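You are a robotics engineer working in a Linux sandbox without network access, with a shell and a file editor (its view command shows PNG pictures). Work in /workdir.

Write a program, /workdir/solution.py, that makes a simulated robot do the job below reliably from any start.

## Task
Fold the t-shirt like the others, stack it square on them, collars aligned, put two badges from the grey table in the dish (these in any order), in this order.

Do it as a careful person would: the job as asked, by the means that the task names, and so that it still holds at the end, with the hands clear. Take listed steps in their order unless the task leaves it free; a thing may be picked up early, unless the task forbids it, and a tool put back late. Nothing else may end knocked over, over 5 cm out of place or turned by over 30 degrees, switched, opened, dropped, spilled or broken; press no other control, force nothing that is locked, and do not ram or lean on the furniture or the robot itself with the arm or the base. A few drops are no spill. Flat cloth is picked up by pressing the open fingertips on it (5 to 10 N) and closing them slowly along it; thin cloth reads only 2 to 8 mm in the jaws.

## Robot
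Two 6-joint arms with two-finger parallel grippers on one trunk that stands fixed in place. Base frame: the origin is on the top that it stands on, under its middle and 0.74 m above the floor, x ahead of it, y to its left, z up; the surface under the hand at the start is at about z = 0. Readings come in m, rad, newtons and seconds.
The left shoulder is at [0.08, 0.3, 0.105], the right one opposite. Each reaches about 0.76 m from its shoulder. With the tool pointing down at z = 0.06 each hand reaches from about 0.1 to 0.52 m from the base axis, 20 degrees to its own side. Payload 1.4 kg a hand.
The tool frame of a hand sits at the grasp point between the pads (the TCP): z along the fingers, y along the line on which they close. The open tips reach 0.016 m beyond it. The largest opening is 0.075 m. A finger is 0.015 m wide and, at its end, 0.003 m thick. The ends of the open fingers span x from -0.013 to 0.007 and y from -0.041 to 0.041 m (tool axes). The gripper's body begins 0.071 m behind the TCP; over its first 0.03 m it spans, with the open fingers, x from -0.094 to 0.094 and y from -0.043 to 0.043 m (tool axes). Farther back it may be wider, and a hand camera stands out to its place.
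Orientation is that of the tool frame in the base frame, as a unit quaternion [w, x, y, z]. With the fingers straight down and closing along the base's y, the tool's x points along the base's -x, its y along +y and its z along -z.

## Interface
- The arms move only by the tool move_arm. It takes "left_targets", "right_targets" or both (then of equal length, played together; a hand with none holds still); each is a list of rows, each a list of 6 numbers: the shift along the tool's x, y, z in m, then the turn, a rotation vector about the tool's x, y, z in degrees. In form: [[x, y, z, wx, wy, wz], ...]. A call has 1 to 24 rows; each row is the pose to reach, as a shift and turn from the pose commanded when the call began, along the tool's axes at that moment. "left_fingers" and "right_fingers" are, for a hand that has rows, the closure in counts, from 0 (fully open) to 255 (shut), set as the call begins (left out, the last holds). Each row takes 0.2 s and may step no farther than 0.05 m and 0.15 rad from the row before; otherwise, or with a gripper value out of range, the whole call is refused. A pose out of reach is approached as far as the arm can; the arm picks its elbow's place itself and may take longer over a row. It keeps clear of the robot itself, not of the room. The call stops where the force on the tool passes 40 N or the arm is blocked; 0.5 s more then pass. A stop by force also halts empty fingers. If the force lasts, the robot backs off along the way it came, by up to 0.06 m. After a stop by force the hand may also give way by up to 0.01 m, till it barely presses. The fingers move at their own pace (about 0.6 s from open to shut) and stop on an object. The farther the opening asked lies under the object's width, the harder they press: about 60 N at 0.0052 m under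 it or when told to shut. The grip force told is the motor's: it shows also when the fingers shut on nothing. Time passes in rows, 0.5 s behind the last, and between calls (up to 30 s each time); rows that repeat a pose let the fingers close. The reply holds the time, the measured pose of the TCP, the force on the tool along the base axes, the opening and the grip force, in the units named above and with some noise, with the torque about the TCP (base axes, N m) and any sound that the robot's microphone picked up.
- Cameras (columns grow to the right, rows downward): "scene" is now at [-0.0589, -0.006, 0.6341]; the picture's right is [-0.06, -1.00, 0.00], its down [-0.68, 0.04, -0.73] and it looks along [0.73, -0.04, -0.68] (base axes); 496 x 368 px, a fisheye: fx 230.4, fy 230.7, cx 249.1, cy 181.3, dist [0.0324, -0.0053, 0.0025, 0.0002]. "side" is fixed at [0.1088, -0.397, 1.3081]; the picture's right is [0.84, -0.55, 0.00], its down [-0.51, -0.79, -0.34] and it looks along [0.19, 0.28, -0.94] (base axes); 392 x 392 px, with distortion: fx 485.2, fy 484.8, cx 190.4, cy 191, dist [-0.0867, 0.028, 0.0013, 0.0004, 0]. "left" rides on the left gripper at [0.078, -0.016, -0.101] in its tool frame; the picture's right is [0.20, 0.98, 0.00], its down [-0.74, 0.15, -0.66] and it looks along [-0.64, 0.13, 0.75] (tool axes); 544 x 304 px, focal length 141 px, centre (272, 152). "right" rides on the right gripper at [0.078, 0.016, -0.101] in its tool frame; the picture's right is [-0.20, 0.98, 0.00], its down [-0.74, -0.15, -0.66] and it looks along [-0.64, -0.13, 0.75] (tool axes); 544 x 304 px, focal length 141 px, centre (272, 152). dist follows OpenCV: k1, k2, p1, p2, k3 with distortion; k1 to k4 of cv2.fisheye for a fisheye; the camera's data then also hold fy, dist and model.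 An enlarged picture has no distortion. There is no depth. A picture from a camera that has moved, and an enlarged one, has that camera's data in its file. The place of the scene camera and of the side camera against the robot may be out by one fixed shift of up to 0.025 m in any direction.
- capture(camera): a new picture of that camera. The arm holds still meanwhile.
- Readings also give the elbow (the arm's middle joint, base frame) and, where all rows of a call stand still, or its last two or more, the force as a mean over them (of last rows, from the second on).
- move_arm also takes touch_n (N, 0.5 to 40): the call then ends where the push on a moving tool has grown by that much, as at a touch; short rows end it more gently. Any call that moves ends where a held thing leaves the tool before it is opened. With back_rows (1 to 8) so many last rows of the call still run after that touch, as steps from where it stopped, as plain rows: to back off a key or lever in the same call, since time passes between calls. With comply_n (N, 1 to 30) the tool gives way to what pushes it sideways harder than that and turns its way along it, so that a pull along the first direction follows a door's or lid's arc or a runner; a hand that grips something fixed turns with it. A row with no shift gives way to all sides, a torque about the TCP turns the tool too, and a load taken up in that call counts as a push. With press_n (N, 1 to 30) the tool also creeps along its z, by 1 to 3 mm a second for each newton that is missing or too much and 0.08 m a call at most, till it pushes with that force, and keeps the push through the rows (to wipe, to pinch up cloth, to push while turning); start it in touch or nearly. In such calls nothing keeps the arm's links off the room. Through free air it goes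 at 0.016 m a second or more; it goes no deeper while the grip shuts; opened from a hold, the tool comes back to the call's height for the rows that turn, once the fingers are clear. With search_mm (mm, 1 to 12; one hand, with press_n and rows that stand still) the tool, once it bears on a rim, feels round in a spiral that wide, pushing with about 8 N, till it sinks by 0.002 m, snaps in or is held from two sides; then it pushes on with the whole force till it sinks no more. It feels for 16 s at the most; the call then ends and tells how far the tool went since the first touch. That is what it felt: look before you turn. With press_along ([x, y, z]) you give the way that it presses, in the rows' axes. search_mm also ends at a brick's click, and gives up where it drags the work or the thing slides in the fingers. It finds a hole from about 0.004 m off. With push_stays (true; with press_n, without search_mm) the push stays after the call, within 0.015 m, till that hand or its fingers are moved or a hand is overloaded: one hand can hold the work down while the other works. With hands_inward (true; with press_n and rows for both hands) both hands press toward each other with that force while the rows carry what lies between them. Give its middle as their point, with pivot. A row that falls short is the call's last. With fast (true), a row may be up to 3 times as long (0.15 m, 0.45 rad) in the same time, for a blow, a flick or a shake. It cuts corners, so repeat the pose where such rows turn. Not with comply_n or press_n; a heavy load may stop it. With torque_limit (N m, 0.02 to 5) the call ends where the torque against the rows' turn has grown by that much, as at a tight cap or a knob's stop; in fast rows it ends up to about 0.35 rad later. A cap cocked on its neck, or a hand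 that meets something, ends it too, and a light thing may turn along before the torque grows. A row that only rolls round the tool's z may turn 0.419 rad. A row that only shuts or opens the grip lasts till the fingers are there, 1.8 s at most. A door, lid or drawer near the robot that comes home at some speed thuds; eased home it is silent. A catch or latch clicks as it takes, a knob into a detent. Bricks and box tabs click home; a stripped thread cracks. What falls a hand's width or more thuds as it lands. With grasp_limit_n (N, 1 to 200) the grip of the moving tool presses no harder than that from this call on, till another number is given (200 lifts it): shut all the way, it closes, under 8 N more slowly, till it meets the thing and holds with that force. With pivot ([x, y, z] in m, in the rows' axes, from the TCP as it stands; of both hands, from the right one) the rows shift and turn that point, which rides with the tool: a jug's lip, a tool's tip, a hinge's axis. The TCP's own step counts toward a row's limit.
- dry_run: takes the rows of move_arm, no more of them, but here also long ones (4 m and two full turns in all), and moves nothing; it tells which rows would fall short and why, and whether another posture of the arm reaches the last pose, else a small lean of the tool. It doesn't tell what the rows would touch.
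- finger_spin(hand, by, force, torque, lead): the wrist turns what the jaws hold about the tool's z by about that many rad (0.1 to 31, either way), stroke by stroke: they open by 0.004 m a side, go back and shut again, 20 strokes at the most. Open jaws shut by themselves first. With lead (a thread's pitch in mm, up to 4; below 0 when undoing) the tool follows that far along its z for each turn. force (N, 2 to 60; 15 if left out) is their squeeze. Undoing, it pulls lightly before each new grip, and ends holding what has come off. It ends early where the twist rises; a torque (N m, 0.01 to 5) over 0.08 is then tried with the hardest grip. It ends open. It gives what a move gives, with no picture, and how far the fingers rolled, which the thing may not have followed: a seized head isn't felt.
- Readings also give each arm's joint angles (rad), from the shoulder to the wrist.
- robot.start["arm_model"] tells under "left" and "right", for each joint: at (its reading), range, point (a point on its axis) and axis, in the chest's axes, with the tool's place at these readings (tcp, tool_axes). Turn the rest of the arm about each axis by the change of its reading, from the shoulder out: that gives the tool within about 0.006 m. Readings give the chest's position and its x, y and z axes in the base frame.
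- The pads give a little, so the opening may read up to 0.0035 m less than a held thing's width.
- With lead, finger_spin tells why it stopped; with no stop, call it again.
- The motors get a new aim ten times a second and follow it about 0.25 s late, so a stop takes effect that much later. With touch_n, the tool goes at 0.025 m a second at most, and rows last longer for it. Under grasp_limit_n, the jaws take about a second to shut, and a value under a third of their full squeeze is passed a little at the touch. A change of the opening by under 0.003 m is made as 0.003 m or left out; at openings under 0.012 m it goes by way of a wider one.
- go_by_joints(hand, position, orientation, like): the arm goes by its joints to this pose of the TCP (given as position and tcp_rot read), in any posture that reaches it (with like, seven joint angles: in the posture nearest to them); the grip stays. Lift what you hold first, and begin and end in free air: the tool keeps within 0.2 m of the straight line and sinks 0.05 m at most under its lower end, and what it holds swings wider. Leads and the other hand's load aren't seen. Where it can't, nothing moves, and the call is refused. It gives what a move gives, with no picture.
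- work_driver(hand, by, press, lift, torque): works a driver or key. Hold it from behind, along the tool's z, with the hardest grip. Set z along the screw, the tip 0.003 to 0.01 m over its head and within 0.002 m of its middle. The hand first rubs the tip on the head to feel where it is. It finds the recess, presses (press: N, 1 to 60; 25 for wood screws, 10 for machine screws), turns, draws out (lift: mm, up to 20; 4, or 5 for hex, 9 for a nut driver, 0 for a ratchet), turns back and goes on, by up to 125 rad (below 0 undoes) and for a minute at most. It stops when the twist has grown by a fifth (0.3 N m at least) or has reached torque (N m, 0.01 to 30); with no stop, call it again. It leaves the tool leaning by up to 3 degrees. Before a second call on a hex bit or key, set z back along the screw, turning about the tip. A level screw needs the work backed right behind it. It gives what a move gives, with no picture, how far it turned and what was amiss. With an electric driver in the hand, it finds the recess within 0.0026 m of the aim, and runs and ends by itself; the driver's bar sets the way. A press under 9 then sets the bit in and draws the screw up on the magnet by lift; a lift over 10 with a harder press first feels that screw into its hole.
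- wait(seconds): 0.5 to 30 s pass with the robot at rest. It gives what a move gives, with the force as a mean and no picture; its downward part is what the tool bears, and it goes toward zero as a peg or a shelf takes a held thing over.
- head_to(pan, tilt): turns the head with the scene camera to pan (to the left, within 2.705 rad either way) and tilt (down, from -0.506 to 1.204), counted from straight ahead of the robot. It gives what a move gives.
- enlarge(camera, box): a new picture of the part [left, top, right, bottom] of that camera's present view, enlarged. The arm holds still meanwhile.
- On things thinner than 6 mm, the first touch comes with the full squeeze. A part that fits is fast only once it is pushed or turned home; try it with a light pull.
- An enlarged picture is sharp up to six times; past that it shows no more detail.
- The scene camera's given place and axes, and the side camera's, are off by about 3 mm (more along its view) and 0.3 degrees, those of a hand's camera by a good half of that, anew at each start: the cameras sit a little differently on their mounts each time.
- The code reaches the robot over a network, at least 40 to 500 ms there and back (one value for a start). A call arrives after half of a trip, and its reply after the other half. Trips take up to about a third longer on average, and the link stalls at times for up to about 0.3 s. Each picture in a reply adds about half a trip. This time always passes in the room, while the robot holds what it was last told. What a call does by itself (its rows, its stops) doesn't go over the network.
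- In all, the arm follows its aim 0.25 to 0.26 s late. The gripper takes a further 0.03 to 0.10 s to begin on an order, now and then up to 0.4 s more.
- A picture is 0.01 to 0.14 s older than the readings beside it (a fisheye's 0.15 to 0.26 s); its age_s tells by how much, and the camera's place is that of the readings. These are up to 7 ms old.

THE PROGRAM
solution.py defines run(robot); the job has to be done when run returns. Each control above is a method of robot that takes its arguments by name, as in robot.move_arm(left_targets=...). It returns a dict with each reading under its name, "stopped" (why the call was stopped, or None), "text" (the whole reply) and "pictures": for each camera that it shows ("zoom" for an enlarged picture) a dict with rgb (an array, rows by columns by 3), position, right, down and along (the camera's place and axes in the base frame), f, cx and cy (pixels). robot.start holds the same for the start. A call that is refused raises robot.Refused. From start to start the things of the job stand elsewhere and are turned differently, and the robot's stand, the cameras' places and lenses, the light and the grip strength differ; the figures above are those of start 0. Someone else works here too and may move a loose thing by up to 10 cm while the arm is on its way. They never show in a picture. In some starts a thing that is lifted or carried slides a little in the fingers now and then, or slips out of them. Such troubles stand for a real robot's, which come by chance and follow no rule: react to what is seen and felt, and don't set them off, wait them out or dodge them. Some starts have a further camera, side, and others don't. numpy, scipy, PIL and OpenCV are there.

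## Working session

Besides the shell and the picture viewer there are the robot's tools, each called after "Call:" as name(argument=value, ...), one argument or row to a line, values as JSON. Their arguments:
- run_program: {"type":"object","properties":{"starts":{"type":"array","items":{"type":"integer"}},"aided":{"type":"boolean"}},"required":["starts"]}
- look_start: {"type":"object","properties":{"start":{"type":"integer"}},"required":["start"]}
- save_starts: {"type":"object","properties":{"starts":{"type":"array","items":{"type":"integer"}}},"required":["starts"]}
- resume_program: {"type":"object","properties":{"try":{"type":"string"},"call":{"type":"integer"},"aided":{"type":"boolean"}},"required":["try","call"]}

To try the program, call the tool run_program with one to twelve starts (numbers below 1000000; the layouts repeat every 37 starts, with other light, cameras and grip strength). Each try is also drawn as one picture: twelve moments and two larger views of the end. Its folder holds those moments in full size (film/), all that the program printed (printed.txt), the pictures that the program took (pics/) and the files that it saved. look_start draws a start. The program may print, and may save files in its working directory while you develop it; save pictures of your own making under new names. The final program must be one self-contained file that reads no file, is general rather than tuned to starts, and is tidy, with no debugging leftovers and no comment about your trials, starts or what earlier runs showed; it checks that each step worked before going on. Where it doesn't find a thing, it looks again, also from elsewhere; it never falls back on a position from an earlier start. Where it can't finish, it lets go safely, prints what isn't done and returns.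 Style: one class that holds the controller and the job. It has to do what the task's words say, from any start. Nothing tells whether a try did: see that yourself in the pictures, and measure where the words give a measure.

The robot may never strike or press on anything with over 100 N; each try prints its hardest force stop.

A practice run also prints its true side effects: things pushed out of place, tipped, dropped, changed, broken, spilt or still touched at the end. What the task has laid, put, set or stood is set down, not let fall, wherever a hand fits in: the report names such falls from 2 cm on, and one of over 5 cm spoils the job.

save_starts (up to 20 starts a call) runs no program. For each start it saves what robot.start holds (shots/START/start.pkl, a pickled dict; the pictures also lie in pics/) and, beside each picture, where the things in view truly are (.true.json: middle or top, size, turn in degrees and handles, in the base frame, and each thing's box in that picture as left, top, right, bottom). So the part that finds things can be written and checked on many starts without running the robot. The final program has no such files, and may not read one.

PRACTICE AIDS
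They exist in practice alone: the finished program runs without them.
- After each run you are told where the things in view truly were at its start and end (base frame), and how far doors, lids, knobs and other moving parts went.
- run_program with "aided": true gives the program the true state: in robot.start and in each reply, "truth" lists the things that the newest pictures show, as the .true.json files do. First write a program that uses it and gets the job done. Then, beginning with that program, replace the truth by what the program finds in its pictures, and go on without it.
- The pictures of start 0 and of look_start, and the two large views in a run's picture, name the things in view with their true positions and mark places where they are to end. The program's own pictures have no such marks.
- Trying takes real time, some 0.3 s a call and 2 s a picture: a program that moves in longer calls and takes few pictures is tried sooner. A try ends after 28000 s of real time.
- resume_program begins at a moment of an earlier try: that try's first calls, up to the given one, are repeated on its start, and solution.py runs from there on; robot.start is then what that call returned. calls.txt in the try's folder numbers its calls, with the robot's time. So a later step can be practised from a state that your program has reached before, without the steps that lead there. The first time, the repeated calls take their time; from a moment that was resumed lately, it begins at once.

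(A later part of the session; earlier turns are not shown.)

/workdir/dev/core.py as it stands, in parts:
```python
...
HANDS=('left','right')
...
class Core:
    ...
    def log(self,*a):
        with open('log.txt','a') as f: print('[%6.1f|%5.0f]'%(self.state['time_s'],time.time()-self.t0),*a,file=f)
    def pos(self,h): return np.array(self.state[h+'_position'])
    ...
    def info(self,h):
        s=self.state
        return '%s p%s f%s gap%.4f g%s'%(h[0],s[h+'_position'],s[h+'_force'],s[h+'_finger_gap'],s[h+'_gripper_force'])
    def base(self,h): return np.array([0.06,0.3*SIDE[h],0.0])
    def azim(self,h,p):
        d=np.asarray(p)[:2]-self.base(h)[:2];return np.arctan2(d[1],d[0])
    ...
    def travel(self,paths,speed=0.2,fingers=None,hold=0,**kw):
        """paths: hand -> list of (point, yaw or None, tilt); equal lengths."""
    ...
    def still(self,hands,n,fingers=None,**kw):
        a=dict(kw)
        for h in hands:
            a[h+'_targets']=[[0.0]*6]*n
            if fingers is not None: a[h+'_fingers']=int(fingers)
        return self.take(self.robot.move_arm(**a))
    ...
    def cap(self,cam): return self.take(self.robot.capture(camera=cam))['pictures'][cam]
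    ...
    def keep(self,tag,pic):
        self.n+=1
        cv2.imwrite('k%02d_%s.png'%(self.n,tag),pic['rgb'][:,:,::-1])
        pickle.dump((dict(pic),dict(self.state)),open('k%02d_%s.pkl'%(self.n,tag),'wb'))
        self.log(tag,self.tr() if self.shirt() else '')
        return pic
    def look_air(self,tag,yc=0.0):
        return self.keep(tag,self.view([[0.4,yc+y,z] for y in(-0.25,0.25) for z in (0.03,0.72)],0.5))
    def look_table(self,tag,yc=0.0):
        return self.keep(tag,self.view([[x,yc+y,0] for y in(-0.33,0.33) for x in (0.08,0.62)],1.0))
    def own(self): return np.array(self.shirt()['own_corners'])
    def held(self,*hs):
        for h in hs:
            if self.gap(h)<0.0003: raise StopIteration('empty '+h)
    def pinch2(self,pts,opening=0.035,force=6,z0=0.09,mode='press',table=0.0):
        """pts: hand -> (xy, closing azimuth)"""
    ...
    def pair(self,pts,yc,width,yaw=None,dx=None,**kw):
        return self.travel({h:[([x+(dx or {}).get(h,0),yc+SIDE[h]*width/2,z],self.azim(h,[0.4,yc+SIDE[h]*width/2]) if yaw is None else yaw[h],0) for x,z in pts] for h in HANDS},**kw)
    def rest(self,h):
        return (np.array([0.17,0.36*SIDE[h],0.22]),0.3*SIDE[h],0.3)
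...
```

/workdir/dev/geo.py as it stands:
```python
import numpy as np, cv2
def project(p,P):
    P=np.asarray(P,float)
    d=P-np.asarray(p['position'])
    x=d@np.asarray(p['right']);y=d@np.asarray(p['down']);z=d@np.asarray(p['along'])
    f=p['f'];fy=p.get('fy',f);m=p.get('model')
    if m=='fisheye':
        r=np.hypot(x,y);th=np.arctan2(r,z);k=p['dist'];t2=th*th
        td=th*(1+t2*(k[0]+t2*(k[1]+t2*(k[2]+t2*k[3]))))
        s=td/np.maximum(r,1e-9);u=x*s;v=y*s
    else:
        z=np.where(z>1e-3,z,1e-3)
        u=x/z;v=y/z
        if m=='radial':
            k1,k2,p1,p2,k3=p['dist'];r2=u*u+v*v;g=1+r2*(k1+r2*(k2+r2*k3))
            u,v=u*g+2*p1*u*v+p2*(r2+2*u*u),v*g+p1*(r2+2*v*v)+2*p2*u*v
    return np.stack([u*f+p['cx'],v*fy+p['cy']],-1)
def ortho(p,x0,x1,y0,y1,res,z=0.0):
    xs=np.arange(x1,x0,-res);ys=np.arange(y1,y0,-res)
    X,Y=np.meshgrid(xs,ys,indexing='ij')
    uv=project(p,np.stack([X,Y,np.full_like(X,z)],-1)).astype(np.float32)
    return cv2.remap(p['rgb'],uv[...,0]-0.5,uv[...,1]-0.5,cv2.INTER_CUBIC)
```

View /workdir/v/a.jpg

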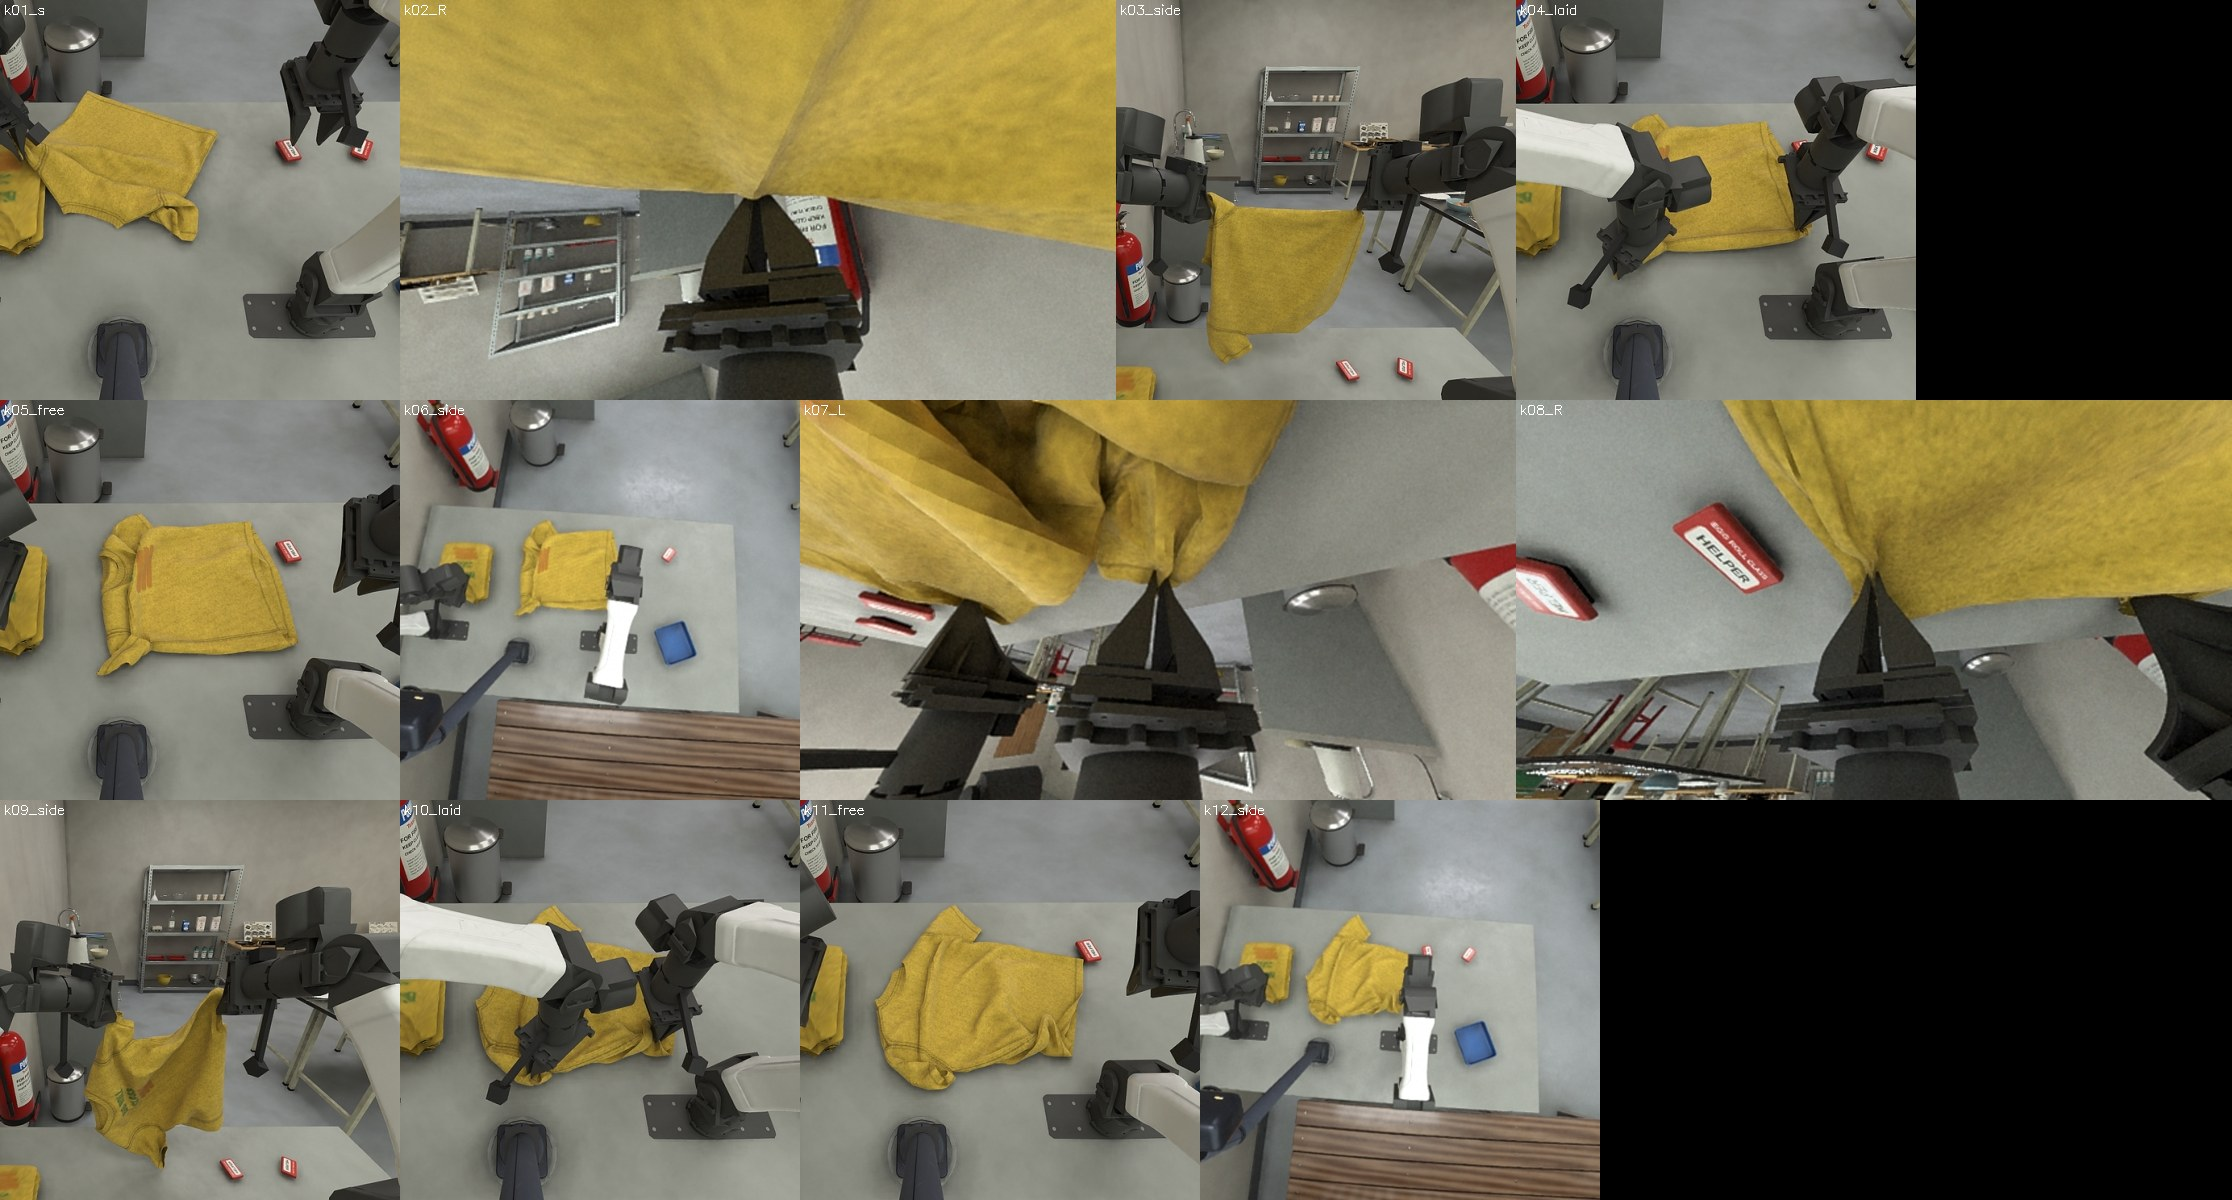

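```bash
cd /workdir; cat dev/summ.py; python3 dev/summ.py | cut -c1-200; cat dev/cal.py
```

```text
import pickle, json, glob, numpy as np
for i in range(40):
    s=pickle.load(open(f'shots/{i}/start.pkl','rb'))
    th={}
    for f in glob.glob(f'shots/{i}/pics/*.true.json'):
        for t in json.load(open(f))['things']:
            th[(t['name'],str(t.get('centre',t.get('top'))))]=t
    print('==',i,list(s['pictures']),'head',s['head pan, tilt'],'cam',s['pictures']['scene']['position'], 'L',s['left_position'],'R',s['right_position'])
    for k in sorted(th):
        t=th[k]
        if t['name']=='badge dish': continue
        print('   ',t['name'],t.get('centre'),t.get('size'),t.get('yaw'),t.get('lies_open',''),t.get('top_z',''))
== 0 ['scene', 'right', 'left', 'side'] head [-0.059, 0.749] cam [-0.0589 -0.006   0.6341] L [0.3988, 0.2975, 0.132] R [0.3995, -0.2974, 0.1308]
    badge [0.407, -0.086, 0.008] [0.054, 0.034, 0.016] -54.0  
    badge [0.422, -0.382, 0.008] [0.054, 0.034, 0.016] -63.0  
    dish [0.437, -0.217, 0.015] [0.13, 0.11, 0.03] -8.0  
    folded yellow t-shirt [0.345, 0.471, 0.031] [0.189, 0.229, 0.021] 112.0  
    folded yellow t-shirt [0.348, 0.476, 0.01] [0.189, 0.229, 0.021] 109.0  
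    folded yellow t-shirt [0.349, 0.475, 0.052] [0.189, 0.229, 0.021] 111.0  
    yellow t-shirt [0.4, 0.068, 0.022] None None 0.22 0.065
== 1 ['scene', 'right', 'left', 'side'] head [0.415, 0.871] cam [-0.0747  0.0376  0.6221] L [0.3999, 0.2977, 0.1094] R [0.3988, -0.2981, 0.1308]
    badge [0.219, -0.21, 0.008] [0.054, 0.034, 0.016] 29.0  
    badge [0.348, -0.262, 0.008] [0.054, 0.034, 0.016] 105.0  
    dish [0.24, -0.051, 0.015] [0.13, 0.11, 0.03] -53.0  
    folded yellow t-shirt [0.281, 0.64, 0.031] [0.189, 0.229, 0.021] 64.0  
    folded yellow t-shirt [0.286, 0.646, 0.052] [0.189, 0.229, 0.021] 63.0  
    folded yellow t-shirt [0.289, 0.643, 0.01] [0.189, 0.229, 0.021] 62.0  
    yellow t-shirt [0.327, 0.207, 0.022] None None 0.21 0.065
== 2 ['scene', 'right', 'left', 'side'] head [-0.668, 0.867] cam [-0.0867 -0.058   0.6225] L [0.3994, 0.2975, 0.1289] R [0.0866, -0.6424, 0.1317]
    badge [0.214, -0.575, 0.008] [0.054, 0.034, 0.016] -122.0  
    badge [0.539, -0.418, 0.008] [0.054, 0.034, 0.016] 176.0  
    dish [0.007, -0.527, 0.015] [0.13, 0.11, 0.03] 41.0  
    folded yellow t-shirt [0.376, 0.15, 0.031] [0.189, 0.229, 0.021] 80.0  
    folded yellow t-shirt [0.382, 0.147, 0.052] [0.189, 0.229, 0.021] 79.0  
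    folded yellow t-shirt [0.383, 0.154, 0.01] [0.189, 0.229, 0.021] 78.0  
    yellow t-shirt [0.424, -0.139, 0.022] None None 0.22 0.065
== 3 ['scene', 'right', 'left', 'side'] head [-0.508, 0.803] cam [-0.0745 -0.0475  0.6286] L [0.3993, 0.2974, 0.1239] R [0.3982, -0.2974, 0.1308]
    badge [0.162, -0.005, 0.008] [0.054, 0.034, 0.016] 105.0  
    badge [0.462, -0.165, 0.008] [0.054, 0.034, 0.016] 119.0  
    dish [0.278, -0.208, 0.015] [0.13, 0.11, 0.03] 83.0  
    folded yellow t-shirt [0.277, 0.422, 0.031] [0.189, 0.229, 0.021] 102.0  
    folded yellow t-shirt [0.281, 0.429, 0.01] [0.189, 0.229, 0.021] 100.0  
    folded yellow t-shirt [0.283, 0.433, 0.052] [0.189, 0.229, 0.021] 101.0  
    yellow t-shirt [0.447, 0.047, 0.022] None None 0.22 0.065
== 4 ['scene', 'right', 'left', 'side'] head [-0.038, 0.66] cam [-0.0539 -0.0041  0.6433] L [0.3987, 0.298, 0.1348] R [0.3971, -0.2983, 0.132]
    badge [0.48, -0.273, 0.008] [0.054, 0.034, 0.016] -92.0  
    badge [0.515, -0.119, 0.008] [0.054, 0.034, 0.016] -73.0  
    dish [0.318, -0.099, 0.015] [0.13, 0.11, 0.03] -15.0  
    folded yellow t-shirt [0.364, 0.503, 0.031] [0.189, 0.229, 0.021] 121.0  
    folded yellow t-shirt [0.366, 0.505, 0.052] [0.189, 0.229, 0.021] 120.0  
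    folded yellow t-shirt [0.366, 0.511, 0.01] [0.189, 0.229, 0.021] 118.0  
    yellow t-shirt [0.37, 0.205, 0.022] None None 0.22 0.065
== 5 ['scene', 'right', 'left', 'side'] head [0.471, 1.201] cam [-0.1021  0.0294  0.5959] L [0.3994, 0.2968, 0.1188] R [0.3986, -0.2981, 0.1311]
    badge [0.267, -0.218, 0.008] [0.054, 0.034, 0.016] 166.0  
    badge [0.412, -0.285, 0.008] [0.054, 0.034, 0.016] 138.0  
    dish [0.455, -0.06, 0.015] [0.13, 0.11, 0.03] 78.0  
    folded yellow t-shirt [0.343, 0.626, 0.031] [0.189, 0.229, 0.021] 114.0  
    folded yellow t-shirt [0.345, 0.632, 0.01] [0.189, 0.229, 0.021] 111.0  
    folded yellow t-shirt [0.346, 0.629, 0.052] [0.189, 0.229, 0.021] 113.0  
    yellow t-shirt [0.394, 0.239, 0.022] None None 0.22 0.065
== 6 ['scene', 'right', 'left', 'side'] head [-0.428, 0.773] cam [-0.0691 -0.0414  0.6316] L [0.3987, 0.2973, 0.1349] R [0.1582, -0.5399, 0.1313]
    badge [0.416, -0.609, 0.008] [0.054, 0.034, 0.016] 145.0  
    badge [0.42, -0.301, 0.008] [0.054, 0.034, 0.016] -175.0  
    dish [0.145, -0.516, 0.015] [0.13, 0.11, 0.03] -31.0  
    fire extinguisher [0.801, 0.459, 0.07] [0.198, 0.166, 0.507] 0.0  
    folded yellow t-shirt [0.312, 0.254, 0.031] [0.189, 0.229, 0.021] 115.0  
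    folded yellow t-shirt [0.315, 0.256, 0.052] [0.189, 0.229, 0.021] 114.0  
    folded yellow t-shirt [0.315, 0.26, 0.01] [0.189, 0.229, 0.021] 112.0  
    yellow t-shirt [0.263, -0.038, 0.022] None None 0.22 0.065
== 7 ['scene', 'right', 'left', 'side'] head [0.185, 0.988] cam [-0.0773  0.0155  0.6117] L [0.3966, 0.297, 0.132] R [0.3982, -0.2979, 0.1309]
    badge [0.093, -0.151, 0.008] [0.054, 0.034, 0.016] -71.0  
    badge [0.303, -0.264, 0.008] [0.054, 0.034, 0.016] 81.0  
    dish [0.396, -0.051, 0.015] [0.13, 0.11, 0.03] 149.0  
    folded yellow t-shirt [0.334, 0.518, 0.031] [0.189, 0.229, 0.021] 114.0  
    folded yellow t-shirt [0.336, 0.524, 0.01] [0.189, 0.229, 0.021] 111.0  
    folded yellow t-shirt [0.337, 0.521, 0.052] [0.189, 0.229, 0.021] 113.0  
    yellow t-shirt [0.349, 0.276, 0.022] None None 0.22 0.065
== 8 ['scene', 'right', 'left', 'side'] head [0.016, 0.853] cam [-0.0657  0.0015  0.6237] L [0.3989, 0.2974, 0.1222] R [0.2485, -0.4848, 0.131]
    badge [0.451, 0.037, 0.008] [0.054, 0.034, 0.016] 4.0  
    badge [0.502, -0.307, 0.008] [0.054, 0.034, 0.016] 70.0  
    dish [0.258, -0.238, 0.015] [0.13, 0.11, 0.03] -45.0  
    folded yellow t-shirt [0.368, 0.592, 0.031] [0.189, 0.229, 0.021] 108.0  
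    folded yellow t-shirt [0.371, 0.597, 0.01] [0.189, 0.229, 0.021] 105.0  
    folded yellow t-shirt [0.373, 0.599, 0.052] [0.189, 0.229, 0.021] 107.0  
    yellow t-shirt [0.32, 0.222, 0.022] None None 0.22 0.065
== 9 ['scene', 'right', 'left', 'side'] head [-0.569, 1.141] cam [-0.1006 -0.0381  0.5998] L [0.3991, 0.2977, 0.1237] R [0.3971, -0.2975, 0.1314]
    badge [0.154, -0.676, 0.008] [0.054, 0.034, 0.016] 17.0  
    badge [0.428, -0.451, 0.008] [0.054, 0.034, 0.016] -17.0  
    dish [0.039, -0.483, 0.015] [0.13, 0.11, 0.03] 168.0  
    folded yellow t-shirt [0.395, 0.26, 0.031] [0.189, 0.229, 0.021] 59.0  
    folded yellow t-shirt [0.4, 0.265, 0.052] [0.189, 0.229, 0.021] 58.0  
    folded yellow t-shirt [0.403, 0.262, 0.01] [0.189, 0.229, 0.021] 57.0  
    yellow t-shirt [0.399, -0.103, 0.022] None None 0.22 0.065
== 10 ['scene', 'right', 'left', 'side'] head [0.251, 1.1] cam [-0.0879  0.0184  0.6028] L [0.3984, 0.298, 0.1319] R [0.3991, -0.2979, 0.1308]
    badge [0.229, -0.097, 0.008] [0.054, 0.034, 0.016] 83.0  
    badge [0.396, -0.242, 0.008] [0.054, 0.034, 0.016] 30.0  
    dish [0.419, -0.101, 0.015] [0.13, 0.11, 0.03] -177.0  
    folded yellow t-shirt [0.334, 0.58, 0.031] [0.189, 0.229, 0.021] 111.0  
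    folded yellow t-shirt [0.337, 0.586, 0.01] [0.189, 0.229, 0.021] 108.0  
    folded yellow t-shirt [0.338, 0.585, 0.052] [0.189, 0.229, 0.021] 109.0  
    yellow t-shirt [0.312, 0.162, 0.022] None None 0.22 0.065
== 11 ['scene', 'right', 'left', 'side'] head [-0.562, 1.189] cam [-0.104  -0.0352  0.5966] L [0.3978, 0.2975, 0.1321] R [0.3993, -0.2977, 0.1311]
    badge [0.132, -0.134, 0.008] [0.054, 0.034, 0.016] 102.0  
    badge [0.391, -0.288, 0.008] [0.054, 0.034, 0.016] 145.0  
    dish [0.23, -0.363, 0.015] [0.13, 0.11, 0.03] -128.0  
    folded yellow t-shirt [0.335, 0.409, 0.031] [0.189, 0.229, 0.021] 106.0  
    folded yellow t-shirt [0.338, 0.414, 0.01] [0.189, 0.229, 0.021] 104.0  
    folded yellow t-shirt [0.34, 0.417, 0.052] [0.189, 0.229, 0.021] 105.0  
    yellow t-shirt [0.321, 0.074, 0.022] None None 0.22 0.065
== 12 ['scene', 'right', 'left', 'side'] head [-0.571, 0.99] cam [-0.0893 -0.0455  0.6116] L [0.3993, 0.2976, 0.1214] R [0.1576, -0.5379, 0.1311]
    badge [0.442, -0.646, 0.008] [0.054, 0.034, 0.016] 17.0  
    badge [0.528, -0.241, 0.008] [0.054, 0.034, 0.016] 14.0  
    dish [0.079, -0.559, 0.015] [0.13, 0.11, 0.03] 53.0  
    folded yellow t-shirt [0.304, 0.249, 0.031] [0.189, 0.229, 0.021] 107.0  
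    folded yellow t-shirt [0.307, 0.254, 0.01] [0.189, 0.229, 0.021] 104.0  
    folded yellow t-shirt [0.309, 0.256, 0.052] [0.189, 0.229, 0.021] 106.0  
    yellow t-shirt [0.301, -0.118, 0.022] None None 0.22 0.065
== 13 ['scene', 'right', 'left', 'side'] head [0.436, 0.719] cam [-0.0667  0.0435  0.6371] L [0.3999, 0.2972, 0.116] R [0.3986, -0.2977, 0.1311]
    badge [0.461, 0.058, 0.008] [0.054, 0.034, 0.016] 19.0  
    badge [0.489, -0.145, 0.008] [0.054, 0.034, 0.016] -15.0  
    dish [0.331, 0.026, 0.015] [0.13, 0.11, 0.03] -179.0  
    folded yellow t-shirt [0.37, 0.605, 0.031] [0.189, 0.229, 0.021] 93.0  
    folded yellow t-shirt [0.376, 0.613, 0.01] [0.189, 0.229, 0.021] 90.0  
    folded yellow t-shirt [0.377, 0.612, 0.052] [0.189, 0.229, 0.021] 92.0  
    yellow t-shirt [0.327, 0.248, 0.022] None None 0.22 0.065
== 14 ['scene', 'right', 'left', 'side'] head [-0.124, 1.201] cam [-0.0955 -0.0081  0.5959] L [0.3987, 0.2972, 0.1326] R [0.3975, -0.298, 0.1315]
    badge [0.111, -0.119, 0.008] [0.054, 0.034, 0.016] 52.0  
    badge [0.491, -0.153, 0.008] [0.054, 0.034, 0.016] -107.0  
    dish [0.398, -0.025, 0.015] [0.13, 0.11, 0.03] -80.0  
    folded yellow t-shirt [0.254, 0.518, 0.031] [0.189, 0.229, 0.021] 99.0  
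    folded yellow t-shirt [0.259, 0.525, 0.01] [0.189, 0.229, 0.021] 96.0  
    folded yellow t-shirt [0.261, 0.529, 0.052] [0.189, 0.229, 0.021] 98.0  
    yellow t-shirt [0.376, 0.214, 0.022] None None 0.22 0.065
== 15 ['scene', 'right', 'left', 'side'] head [-0.005, 0.74] cam [-5.830e-02 -5.000e-04  6.348e-01] L [0.3978, 0.2969, 0.1315] R [0.3985, -0.2976, 0.1307]
    badge [0.504, -0.104, 0.008] [0.054, 0.034, 0.016] -70.0  
    badge [0.538, -0.196, 0.008] [0.054, 0.034, 0.016] 137.0  
    dish [0.252, -0.226, 0.015] [0.13, 0.11, 0.03] 128.0  
    folded yellow t-shirt [0.373, 0.42, 0.031] [0.189, 0.229, 0.021] 66.0  
    folded yellow t-shirt [0.379, 0.425, 0.052] [0.189, 0.229, 0.021] 65.0  
    folded yellow t-shirt [0.381, 0.422, 0.01] [0.189, 0.229, 0.021] 64.0  
    yellow t-shirt [0.405, 0.165, 0.022] None None 0.22 0.065
== 16 ['scene', 'right', 'left', 'side'] head [0.169, 1.201] cam [-0.096   0.011   0.5959] L [0.3986, 0.2974, 0.1232] R [0.3989, -0.2978, 0.1309]
    badge [0.209, -0.146, 0.008] [0.054, 0.034, 0.016] 172.0  
    badge [0.419, 0.035, 0.008] [0.054, 0.034, 0.016] 168.0  
    dish [0.34, -0.113, 0.015] [0.13, 0.11, 0.03] -91.0  
    folded yellow t-shirt [0.332, 0.479, 0.031] [0.189, 0.229, 0.021] 107.0  
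    folded yellow t-shirt [0.335, 0.484, 0.01] [0.189, 0.229, 0.021] 104.0  
    folded yellow t-shirt [0.337, 0.487, 0.052] [0.189, 0.229, 0.021] 106.0  
    yellow t-shirt [0.346, 0.157, 0.022] None None 0.22 0.065
== 17 ['scene', 'right', 'left', 'side'] head [0.066, 0.791] cam [-0.0615  0.0066  0.6299] L [0.398, 0.2974, 0.1321] R [0.3978, -0.2972, 0.1312]
    badge [0.24, 0.022, 0.008] [0.054, 0.034, 0.016] -14.0  
    badge [0.457, 0.0, 0.008] [0.054, 0.034, 0.016] 127.0  
    dish [0.383, -0.138, 0.015] [0.13, 0.11, 0.03] 115.0  
    folded yellow t-shirt [0.302, 0.596, 0.031] [0.189, 0.229, 0.021] 123.0  
    folded yellow t-shirt [0.303, 0.599, 0.052] [0.189, 0.229, 0.021] 122.0  
    folded yellow t-shirt [0.303, 0.605, 0.01] [0.189, 0.229, 0.021] 121.0  
    yellow t-shirt [0.35, 0.209, 0.022] None None 0.22 0.065
== 18 ['scene', 'right', 'left', 'side'] head [0.096, 1.201] cam [-0.0953  0.0062  0.5959] L [0.3988, 0.2975, 0.1317] R [0.3983, -0.2979, 0.1312]
    badge [0.232, -0.312, 0.008] [0.054, 0.034, 0.016] 116.0  
    badge [0.389, -0.364, 0.008] [0.054, 0.034, 0.016] 71.0  
    dish [0.205, -0.16, 0.015] [0.13, 0.11, 0.03] 136.0  
    folded yellow t-shirt [0.286, 0.316, 0.031] [0.189, 0.229, 0.021] 70.0  
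    folded yellow t-shirt [0.291, 0.318, 0.052] [0.189, 0.229, 0.021] 69.0  
    folded yellow t-shirt [0.294, 0.318, 0.01] [0.189, 0.229, 0.021] 68.0  
    yellow t-shirt [0.339, 0.055, 0.022] None None 0.22 0.065
== 19 ['scene', 'right', 'left', 'side'] head [-0.466, 1.056] cam [-0.0899 -0.0352  0.6062] L [0.3984, 0.2977, 0.1262] R [0.3999, -0.2974, 0.1306]
    badge [0.252, -0.22, 0.008] [0.054, 0.034, 0.016] -27.0  
    badge [0.415, -0.306, 0.008] [0.054, 0.034, 0.016] -14.0  
    dish [0.121, -0.564, 0.015] [0.13, 0.11, 0.03] -54.0  
    fire extinguisher [0.801, 0.459, 0.07] [0.198, 0.166, 0.507] 0.0  
    folded yellow t-shirt [0.325, 0.222, 0.031] [0.189, 0.229, 0.021] 73.0  
    folded yellow t-shirt [0.33, 0.223, 0.052] [0.189, 0.229, 0.021] 72.0  
    folded yellow t-shirt [0.332, 0.224, 0.01] [0.189, 0.229, 0.021] 70.0  
    yellow t-shirt [0.343, -0.053, 0.022] None None 0.22 0.065
== 20 ['scene', 'right', 'left', 'side'] head [-0.586, 0.846] cam [-0.0809 -0.0526  0.6245] L [0.3987, 0.2976, 0.1336] R [0.1583, -0.5395, 0.1316]
    badge [0.285, -0.534, 0.008] [0.054, 0.034, 0.016] -165.0  
    badge [0.455, -0.304, 0.008] [0.054, 0.034, 0.016] -90.0  
    dish [0.104, -0.546, 0.015] [0.13, 0.11, 0.03] -5.0  
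    fire extinguisher [0.751, 0.409, 0.07] [0.198, 0.166, 0.507] 0.0  
    folded yellow t-shirt [0.284, 0.205, 0.031] [0.189, 0.229, 0.021] 92.0  
    folded yellow t-shirt [0.292, 0.211, 0.052] [0.189, 0.229, 0.021] 90.0  
    folded yellow t-shirt [0.292, 0.213, 0.01] [0.189, 0.229, 0.021] 89.0  
    yellow t-shirt [0.289, -0.139, 0.022] None None 0.22 0.065
== 21 ['scene', 'right', 'left', 'side'] head [0.098, 1.201] cam [-0.0954  0.0063  0.5959] L [0.3979, 0.2975, 0.1328] R [0.3972, -0.2976, 0.1316]
    badge [0.112, 0.069, 0.008] [0.054, 0.034, 0.016] 140.0  
    badge [0.278, 0.271, 0.008] [0.054, 0.034, 0.016] 132.0  
    dish [0.434, 0.166, 0.015] [0.13, 0.11, 0.03] 101.0  
    folded yellow t-shirt [0.175, -0.559, 0.052] [0.189, 0.229, 0.021] -71.0  
    folded yellow t-shirt [0.176, -0.559, 0.01] [0.189, 0.229, 0.021] -72.0  
    folded yellow t-shirt [0.179, -0.554, 0.031] [0.189, 0.229, 0.021] -70.0  
    yellow t-shirt [0.235, -0.192, 0.022] None None 0.22 0.065
== 22 ['scene', 'right', 'left', 'side'] head [0.126, 0.806] cam [-0.0631  0.0122  0.6284] L [0.3986, 0.2979, 0.1346] R [0.3981, -0.2975, 0.1312]
    badge [0.222, -0.165, 0.008] [0.054, 0.034, 0.016] 137.0  
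    badge [0.395, -0.319, 0.008] [0.054, 0.034, 0.016] 12.0  
    dish [0.232, 0.015, 0.015] [0.13, 0.11, 0.03] -76.0  
    folded yellow t-shirt [0.223, 0.604, 0.031] [0.189, 0.229, 0.021] 64.0  
    folded yellow t-shirt [0.228, 0.61, 0.052] [0.189, 0.229, 0.021] 63.0  
    folded yellow t-shirt [0.231, 0.607, 0.01] [0.189, 0.229, 0.021] 61.0  
    yellow t-shirt [0.265, 0.252, 0.022] None None 0.22 0.065
== 23 ['scene', 'right', 'left', 'side'] head [-0.098, 1.14] cam [-0.0895 -0.007   0.6   ] L [0.3988, 0.2975, 0.1319] R [0.3985, -0.2978, 0.131]
    badge [0.412, -0.217, 0.008] [0.054, 0.034, 0.016] -53.0  
    badge [0.424, -0.029, 0.008] [0.054, 0.034, 0.016] -94.0  
    dish [0.212, -0.242, 0.015] [0.13, 0.11, 0.03] 65.0  
    folded yellow t-shirt [0.325, 0.506, 0.031] [0.189, 0.229, 0.021] 85.0  
    folded yellow t-shirt [0.331, 0.506, 0.052] [0.189, 0.229, 0.021] 83.0  
    folded yellow t-shirt [0.332, 0.513, 0.01] [0.189, 0.229, 0.021] 82.0  
    yellow t-shirt [0.364, 0.117, 0.022] None None 0.22 0.065
== 24 ['scene', 'right', 'left', 'side'] head [0.007, 1.018] cam [-7.820e-02  5.000e-04  6.094e-01] L [0.3976, 0.2974, 0.1322] R [0.3983, -0.2978, 0.1306]
    badge [0.222, -0.136, 0.008] [0.054, 0.034, 0.016] 120.0  
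    badge [0.302, -0.251, 0.008] [0.054, 0.034, 0.016] 142.0  
    dish [0.375, -0.068, 0.015] [0.13, 0.11, 0.03] 156.0  
    folded yellow t-shirt [0.335, 0.577, 0.031] [0.189, 0.229, 0.021] 116.0  
    folded yellow t-shirt [0.337, 0.583, 0.01] [0.189, 0.229, 0.021] 113.0  
    folded yellow t-shirt [0.338, 0.579, 0.052] [0.189, 0.229, 0.021] 115.0  
    yellow t-shirt [0.36, 0.194, 0.022] None None 0.22 0.065
== 25 ['scene', 'right', 'left', 'side'] head [-0.215, 1.168] cam [-0.0935 -0.0146  0.598 ] L [0.3987, 0.2978, 0.132] R [0.3981, -0.2979, 0.1309]
    badge [0.114, 0.078, 0.008] [0.054, 0.034, 0.016] 153.0  
    badge [0.338, 0.254, 0.008] [0.054, 0.034, 0.016] -133.0  
    dish [0.53, 0.221, 0.015] [0.13, 0.11, 0.03] 99.0  
    folded yellow t-shirt [0.274, -0.363, 0.052] [0.189, 0.229, 0.021] -78.0  
    folded yellow t-shirt [0.276, -0.359, 0.01] [0.189, 0.229, 0.021] -80.0  
    folded yellow t-shirt [0.279, -0.352, 0.031] [0.189, 0.229, 0.021] -77.0  
    yellow t-shirt [0.214, -0.187, 0.022] None None 0.22 0.065
== 26 ['scene', 'right', 'left', 'side'] head [-0.29, 1.201] cam [-0.0977 -0.0185  0.5959] L [0.3986, 0.2973, 0.1245] R [0.3995, -0.2977, 0.131]
    badge [0.153, 0.057, 0.008] [0.054, 0.034, 0.016] -4.0  
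    badge [0.155, 0.149, 0.008] [0.054, 0.034, 0.016] -168.0  
    dish [0.481, 0.26, 0.015] [0.13, 0.11, 0.03] 132.0  
    folded yellow t-shirt [0.258, -0.571, 0.052] [0.189, 0.229, 0.021] -78.0  
    folded yellow t-shirt [0.26, -0.567, 0.01] [0.189, 0.229, 0.021] -79.0  
    folded yellow t-shirt [0.263, -0.561, 0.031] [0.189, 0.229, 0.021] -77.0  
    yellow t-shirt [0.23, -0.252, 0.022] None None 0.22 0.065
== 27 ['scene', 'right', 'left', 'side'] head [-0.489, 0.571] cam [-0.0626 -0.0518  0.653 ] L [0.399, 0.2973, 0.1196] R [0.1571, -0.538, 0.1312]
    badge [0.471, -0.35, 0.008] [0.054, 0.034, 0.016] 2.0  
    badge [0.49, -0.513, 0.008] [0.054, 0.034, 0.016] 94.0  
    dish [0.086, -0.507, 0.015] [0.13, 0.11, 0.03] -146.0  
    folded yellow t-shirt [0.276, 0.157, 0.031] [0.189, 0.229, 0.021] 124.0  
    folded yellow t-shirt [0.277, 0.16, 0.052] [0.189, 0.229, 0.021] 122.0  
    folded yellow t-shirt [0.277, 0.165, 0.01] [0.189, 0.229, 0.021] 121.0  
    yellow t-shirt [0.38, -0.082, 0.022] None None 0.22 0.065
== 28 ['scene', 'right', 'left', 'side'] head [0.12, 0.812] cam [-0.0634  0.0118  0.6278] L [0.3977, 0.2971, 0.1354] R [0.3991, -0.2977, 0.1311]
    badge [0.239, 0.092, 0.008] [0.054, 0.034, 0.016] -28.0  
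    badge [0.491, -0.043, 0.008] [0.054, 0.034, 0.016] 160.0  
    dish [0.477, -0.173, 0.015] [0.13, 0.11, 0.03] -134.0  
    folded yellow t-shirt [0.335, 0.485, 0.031] [0.189, 0.229, 0.021] 86.0  
    folded yellow t-shirt [0.341, 0.486, 0.052] [0.189, 0.229, 0.021] 84.0  
    folded yellow t-shirt [0.341, 0.493, 0.01] [0.189, 0.229, 0.021] 83.0  
    yellow t-shirt [0.361, 0.221, 0.022] None None 0.22 0.065
== 29 ['scene', 'right', 'left', 'side'] head [-0.286, 1.201] cam [-0.0976 -0.0183  0.5959] L [0.3967, 0.297, 0.1329] R [0.3979, -0.2972, 0.1309]
    badge [0.375, -0.188, 0.008] [0.054, 0.034, 0.016] -173.0  
    badge [0.455, -0.296, 0.008] [0.054, 0.034, 0.016] -87.0  
    dish [0.196, -0.462, 0.015] [0.13, 0.11, 0.03] 126.0  
    folded yellow t-shirt [0.276, 0.264, 0.031] [0.189, 0.229, 0.021] 62.0  
    folded yellow t-shirt [0.28, 0.27, 0.052] [0.189, 0.229, 0.021] 61.0  
    folded yellow t-shirt [0.284, 0.267, 0.01] [0.189, 0.229, 0.021] 60.0  
    yellow t-shirt [0.389, 0.013, 0.022] None None 0.22 0.065
== 30 ['scene', 'right', 'left', 'side'] head [-0.387, 1.201] cam [-0.0998 -0.0246  0.5959] L [0.3995, 0.2971, 0.1238] R [0.3985, -0.2975, 0.1308]
    badge [0.127, -0.132, 0.008] [0.054, 0.034, 0.016] -142.0  
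    badge [0.171, -0.006, 0.008] [0.054, 0.034, 0.016] -156.0  
    dish [0.26, -0.275, 0.015] [0.13, 0.11, 0.03] 85.0  
    folded yellow t-shirt [0.35, 0.61, 0.031] [0.189, 0.229, 0.021] 61.0  
    folded yellow t-shirt [0.355, 0.616, 0.052] [0.189, 0.229, 0.021] 60.0  
    folded yellow t-shirt [0.358, 0.613, 0.01] [0.189, 0.229, 0.021] 59.0  
    yellow t-shirt [0.256, 0.242, 0.022] None None 0.22 0.065
== 31 ['scene', 'right', 'left', 'side'] head [-0.349, 1.201] cam [-0.0989 -0.0222  0.5959] L [0.3999, 0.2971, 0.1119] R [0.3991, -0.2978, 0.1308]
    badge [0.171, -0.218, 0.008] [0.054, 0.034, 0.016] 156.0  
    badge [0.455, -0.353, 0.008] [0.054, 0.034, 0.016] -59.0  
    dish [0.245, -0.096, 0.015] [0.13, 0.11, 0.03] -163.0  
    folded yellow t-shirt [0.327, 0.394, 0.031] [0.189, 0.229, 0.021] 119.0  
    folded yellow t-shirt [0.329, 0.396, 0.052] [0.189, 0.229, 0.021] 118.0  
    folded yellow t-shirt [0.329, 0.402, 0.01] [0.189, 0.229, 0.021] 116.0  
    yellow t-shirt [0.347, 0.141, 0.022] None None 0.22 0.065
== 32 ['scene', 'right', 'left', 'side'] head [-0.106, 1.026] cam [-0.0795 -0.0086  0.6086] L [0.3995, 0.2972, 0.121] R [0.3982, -0.297, 0.131]
    badge [0.105, -0.022, 0.008] [0.054, 0.034, 0.016] 169.0  
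    badge [0.526, -0.247, 0.008] [0.054, 0.034, 0.016] 24.0  
    dish [0.249, -0.271, 0.015] [0.13, 0.11, 0.03] -29.0  
    folded yellow t-shirt [0.392, 0.441, 0.031] [0.189, 0.229, 0.021] 67.0  
    folded yellow t-shirt [0.397, 0.446, 0.052] [0.189, 0.229, 0.021] 66.0  
    folded yellow t-shirt [0.399, 0.443, 0.01] [0.189, 0.229, 0.021] 64.0  
    yellow t-shirt [0.305, 0.205, 0.022] None None 0.22 0.065
== 33 ['scene', 'right', 'left', 'side'] head [-0.937, 1.201] cam [-0.1216 -0.0524  0.5959] L [0.3989, 0.2974, 0.1292] R [0.1582, -0.5389, 0.1314]
    badge [0.219, -0.372, 0.008] [0.054, 0.034, 0.016] -90.0  
    badge [0.437, -0.516, 0.008] [0.054, 0.034, 0.016] 126.0  
    dish [0.015, -0.509, 0.015] [0.13, 0.11, 0.03] -115.0  
    folded yellow t-shirt [0.303, 0.244, 0.031] [0.189, 0.229, 0.021] 118.0  
    folded yellow t-shirt [0.305, 0.247, 0.052] [0.189, 0.229, 0.021] 116.0  
    folded yellow t-shirt [0.305, 0.253, 0.01] [0.189, 0.229, 0.021] 115.0  
    yellow t-shirt [0.404, -0.077, 0.022] None None 0.22 0.065
== 34 ['scene', 'right', 'left', 'side'] head [-0.431, 0.883] cam [-0.0762 -0.0386  0.621 ] L [0.3989, 0.2975, 0.1259] R [0.1587, -0.5399, 0.1315]
    badge [0.393, -0.348, 0.008] [0.054, 0.034, 0.016] 13.0  
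    badge [0.397, -0.503, 0.008] [0.054, 0.034, 0.016] 148.0  
    dish [0.072, -0.529, 0.015] [0.13, 0.11, 0.03] 22.0  
    fire extinguisher [0.801, 0.359, 0.07] [0.198, 0.166, 0.507] 0.0  
    folded yellow t-shirt [0.256, 0.229, 0.031] [0.189, 0.229, 0.021] 91.0  
    folded yellow t-shirt [0.264, 0.234, 0.052] [0.189, 0.229, 0.021] 90.0  
    folded yellow t-shirt [0.264, 0.237, 0.01] [0.189, 0.229, 0.021] 89.0  
    yellow t-shirt [0.311, -0.186, 0.022] None None 0.22 0.065
== 35 ['scene', 'right', 'left', 'side'] head [-0.049, 1.201] cam [-0.0951 -0.0031  0.5958] L [0.3986, 0.2969, 0.1322] R [0.3981, -0.2972, 0.1313]
    badge [0.253, -0.235, 0.008] [0.054, 0.034, 0.016] 108.0  
    badge [0.47, -0.165, 0.008] [0.054, 0.034, 0.016] -6.0  
    dish [0.322, -0.075, 0.015] [0.13, 0.11, 0.03] -28.0  
    folded yellow t-shirt [0.289, 0.458, 0.031] [0.189, 0.229, 0.021] 101.0  
    folded yellow t-shirt [0.293, 0.465, 0.01] [0.189, 0.229, 0.021] 99.0  
    folded yellow t-shirt [0.295, 0.469, 0.052] [0.189, 0.229, 0.021] 100.0  
    yellow t-shirt [0.28, 0.182, 0.022] None None 0.22 0.065
== 36 ['scene', 'right', 'left', 'side'] head [-0.098, 0.763] cam [-0.0601 -0.0098  0.6326] L [0.3986, 0.2975, 0.118] R [0.1063, -0.5493, 0.1311]
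    badge [0.17, -0.424, 0.008] [0.054, 0.034, 0.016] -34.0  
    badge [0.262, -0.33, 0.008] [0.054, 0.034, 0.016] -42.0  
    folded yellow t-shirt [0.281, 0.476, 0.031] [0.189, 0.229, 0.021] 67.0  
    folded yellow t-shirt [0.286, 0.48, 0.052] [0.189, 0.229, 0.021] 66.0  
    folded yellow t-shirt [0.289, 0.477, 0.01] [0.189, 0.229, 0.021] 65.0  
    yellow t-shirt [0.339, 0.086, 0.022] None None 0.22 0.065
== 37 ['scene', 'right', 'left', 'side'] head [-0.312, 0.958] cam [-0.0776 -0.0266  0.6143] L [0.3987, 0.2973, 0.132] R [0.3994, -0.2973, 0.1307]
    badge [0.407, -0.086, 0.008] [0.054, 0.034, 0.016] -54.0  
    badge [0.422, -0.382, 0.008] [0.054, 0.034, 0.016] -63.0  
    dish [0.437, -0.217, 0.015] [0.13, 0.11, 0.03] -8.0  
    folded yellow t-shirt [0.345, 0.471, 0.031] [0.189, 0.229, 0.021] 112.0  
    folded yellow t-shirt [0.348, 0.476, 0.01] [0.189, 0.229, 0.021] 109.0  
    folded yellow t-shirt [0.349, 0.475, 0.052] [0.189, 0.229, 0.021] 111.0  
    yellow t-shirt [0.4, 0.068, 0.022] None None 0.22 0.065
== 38 ['scene', 'right', 'left', 'side'] head [0.356, 0.745] cam [-0.0649  0.0354  0.6345] L [0.3995, 0.2974, 0.109] R [0.3988, -0.2976, 0.131]
    badge [0.219, -0.21, 0.008] [0.054, 0.034, 0.016] 29.0  
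    badge [0.348, -0.262, 0.008] [0.054, 0.034, 0.016] 105.0  
    dish [0.24, -0.051, 0.015] [0.13, 0.11, 0.03] -53.0  
    folded yellow t-shirt [0.281, 0.64, 0.031] [0.189, 0.229, 0.021] 64.0  
    folded yellow t-shirt [0.286, 0.646, 0.052] [0.189, 0.229, 0.021] 63.0  
    folded yellow t-shirt [0.289, 0.643, 0.01] [0.189, 0.229, 0.021] 62.0  
    yellow t-shirt [0.327, 0.207, 0.022] None None 0.21 0.065
== 39 ['scene', 'right', 'left', 'side'] head [-0.459, 1.201] cam [-0.1018 -0.0288  0.5958] L [0.3988, 0.2974, 0.1287] R [0.0862, -0.6427, 0.1319]
    badge [0.214, -0.575, 0.008] [0.054, 0.034, 0.016] -122.0  
    badge [0.539, -0.418, 0.008] [0.054, 0.034, 0.016] 176.0  
    dish [0.007, -0.527, 0.015] [0.13, 0.11, 0.03] 41.0  
    folded yellow t-shirt [0.376, 0.15, 0.031] [0.189, 0.229, 0.021] 80.0  
    folded yellow t-shirt [0.382, 0.147, 0.052] [0.189, 0.229, 0.021] 79.0  
    folded yellow t-shirt [0.383, 0.154, 0.01] [0.189, 0.229, 0.021] 78.0  
    yellow t-shirt [0.424, -0.139, 0.022] None None 0.22 0.065
import pickle, json, glob, numpy as np, cv2, sys
sys.path.insert(0,'dev')
from geo import *
from scipy.optimize import least_squares
for cam in ('scene','side'):
  allv=[]
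  for i in range(40):
    s=pickle.load(open(f'shots/{i}/start.pkl','rb'));p=s['pictures'][cam]
    th=json.load(open(f'shots/{i}/pics/000_{cam}.true.json'))['things']
    im=p['rgb'].astype(float);out=[]
    for t in th:
        if t['name'] not in('badge','dish') or 'box' not in t:continue
        uv=project(p,t['centre']);b=t['box']
        x0,y0,x1,y1=max(b[0]-12,0),max(b[1]-12,0),b[2]+12,b[3]+12
        r=im[y0:y1,x0:x1]
        m=(r[...,0]>1.35*r[...,1])&(r[...,0]>70) if t['name']=='badge' else (r[...,2]>1.35*r[...,0])&(r[...,2]>40)
        if m.sum()<15: continue
        ys,xs=np.nonzero(m)
        c=np.array([(xs.min()+xs.max())/2+x0+.5,(ys.min()+ys.max())/2+y0+.5])
        J=np.stack([(project(p,np.array(t['centre'])+d*1e-3)-uv)/1e-3 for d in np.eye(3)[:2]],1)
        out.append((t['name'][0],np.round(np.linalg.solve(J,c-uv)*1000).astype(int).tolist(),np.round((np.array([b[0]+b[2],b[1]+b[3]])/2-uv),1).tolist()))
    if i<14 or i>36: print(cam,i,round(p['f']),out)
```

```bash
cd /workdir; python3 - <<'EOF'
import re
s=open('dev/core.py').read()
old=s[s.index("    def rest(self,h):"):]
new='''    def polar(self,h,r,az,z): return self.base(h)+[r*np.cos(az),r*np.sin(az),z]
    def rest(self,h):
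        az=0.15 if h=='left' else -1.1
        return (self.polar(h,0.28,az,0.2),az,0.3)
    def arc(self,h,a,b,n=4):
        (ra,aa),(rb,ab)=[(np.linalg.norm((p-self.base(h))[:2]),self.azim(h,p)) for p in (a,b)]
        return [self.polar(h,max(ra+(rb-ra)*s,0.24),aa+(ab-aa)*s,a[2]+(b[2]-a[2])*s) for s in np.arange(1,n)/n]
    def away(self,opening=0.03,hands=HANDS):
        self.still(hands,1,fingers=int(255*(1-opening/0.075)))
        paths={}
        for h in hands:
            up=np.r_[self.pos(h)[:2],0.13];r=self.rest(h)
            paths[h]=[(up,None,0)]+[(p,self.azim(h,p),0.2) for p in self.arc(h,up,r[0],3)]+[r]
        self.travel(paths,speed=0.24)
'''
open('dev/core.py','w').write(s.replace(old,new))
EOF
cat > dev/e7.py <<'EOF'
def job(c):
    yc=-0.07
    c.look_table('s',yc);o=c.own()
    l=o[0][:2]+[-0.024,-0.022];r=o[1][:2]+[-0.028,0.024]
    c.pinch2({'left':(l,c.azim('left',l)+np.pi/2),'right':(r,c.azim('right',r)+np.pi/2)},opening=0.035)
    c.held('left','right')
    W=np.linalg.norm(c.pos('left')-c.pos('right'))-0.01
    c.pair([(0.45,0.15),(0.42,0.52)],yc,W,hold=2);c.log(W,c.info('left'),c.info('right'));c.look_air('hem',yc)
    c.pair([(0.55,0.50),(0.52,0.40),(0.27,0.08),(0.17,0.035)],yc,W);c.look_table('laid',yc)
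    c.away();c.look_table('free',yc);c.keep('side',c.cap('side'))
def run(robot):
    c=Core(robot)
    try: job(c)
    except StopIteration as e: c.log('gave up',e)
EOF
cat dev/core.py dev/e7.py > solution.py
```

```text
(no output)
```

Call:
resume_program(
  try="runs/009_start34",
  call=33,
  aided=true,
)

```text
start 34: the program ran to its end; ended at 91 s after 18 calls; force stops 0; side effects: none; picture: runs/012_start34/film.png
truly, at the start (base frame, m): yellow t-shirt middle [0.311, -0.186, 0.022], its own corners (two of the hem, then the upper outer ends) [[0.364, -0.17, 0.003], [0.306, -0.191, 0.002], [0.287, -0.12, 0.001], [0.338, -0.306, 0.002]], the middle of its top edge [0.26, -0.214, 0.002], 22% lying open; badge middle [0.397, -0.503, 0.008], turned 148.0 degrees; badge dish top [0.072, -0.529, 0.004], turned 22.0 degrees; badge middle [0.393, -0.348, 0.008], turned 13.0 degrees; dish middle [0.072, -0.529, 0.015], turned 22.0 degrees; folded yellow t-shirt middle [0.264, 0.234, 0.052], turned 90.0 degrees; folded yellow t-shirt middle [0.256, 0.229, 0.031], turned 91.0 degrees; folded yellow t-shirt middle [0.264, 0.237, 0.01], turned 89.0 degrees; fire extinguisher middle [0.801, 0.359, 0.07], turned 0.0 degrees
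truly, at the end (base frame, m): yellow t-shirt middle [0.326, -0.078, 0.007], its own corners (two of the hem, then the upper outer ends) [[0.188, 0.063, 0.013], [0.208, -0.206, 0.017], [0.408, -0.315, 0.007], [0.457, 0.089, 0.04]], the middle of its top edge [0.501, -0.096, 0.004], 76% lying open; badge middle [0.397, -0.503, 0.008], turned 148.0 degrees; badge dish top [0.072, -0.529, 0.004], turned 22.0 degrees; badge middle [0.393, -0.348, 0.008], turned 13.0 degrees; folded yellow t-shirt middle [0.264, 0.234, 0.052], turned 90.0 degrees; folded yellow t-shirt middle [0.256, 0.229, 0.031], turned 91.0 degrees; dish middle [0.072, -0.529, 0.015], turned 22.0 degrees; folded yellow t-shirt middle [0.264, 0.237, 0.01], turned 89.0 degrees
```

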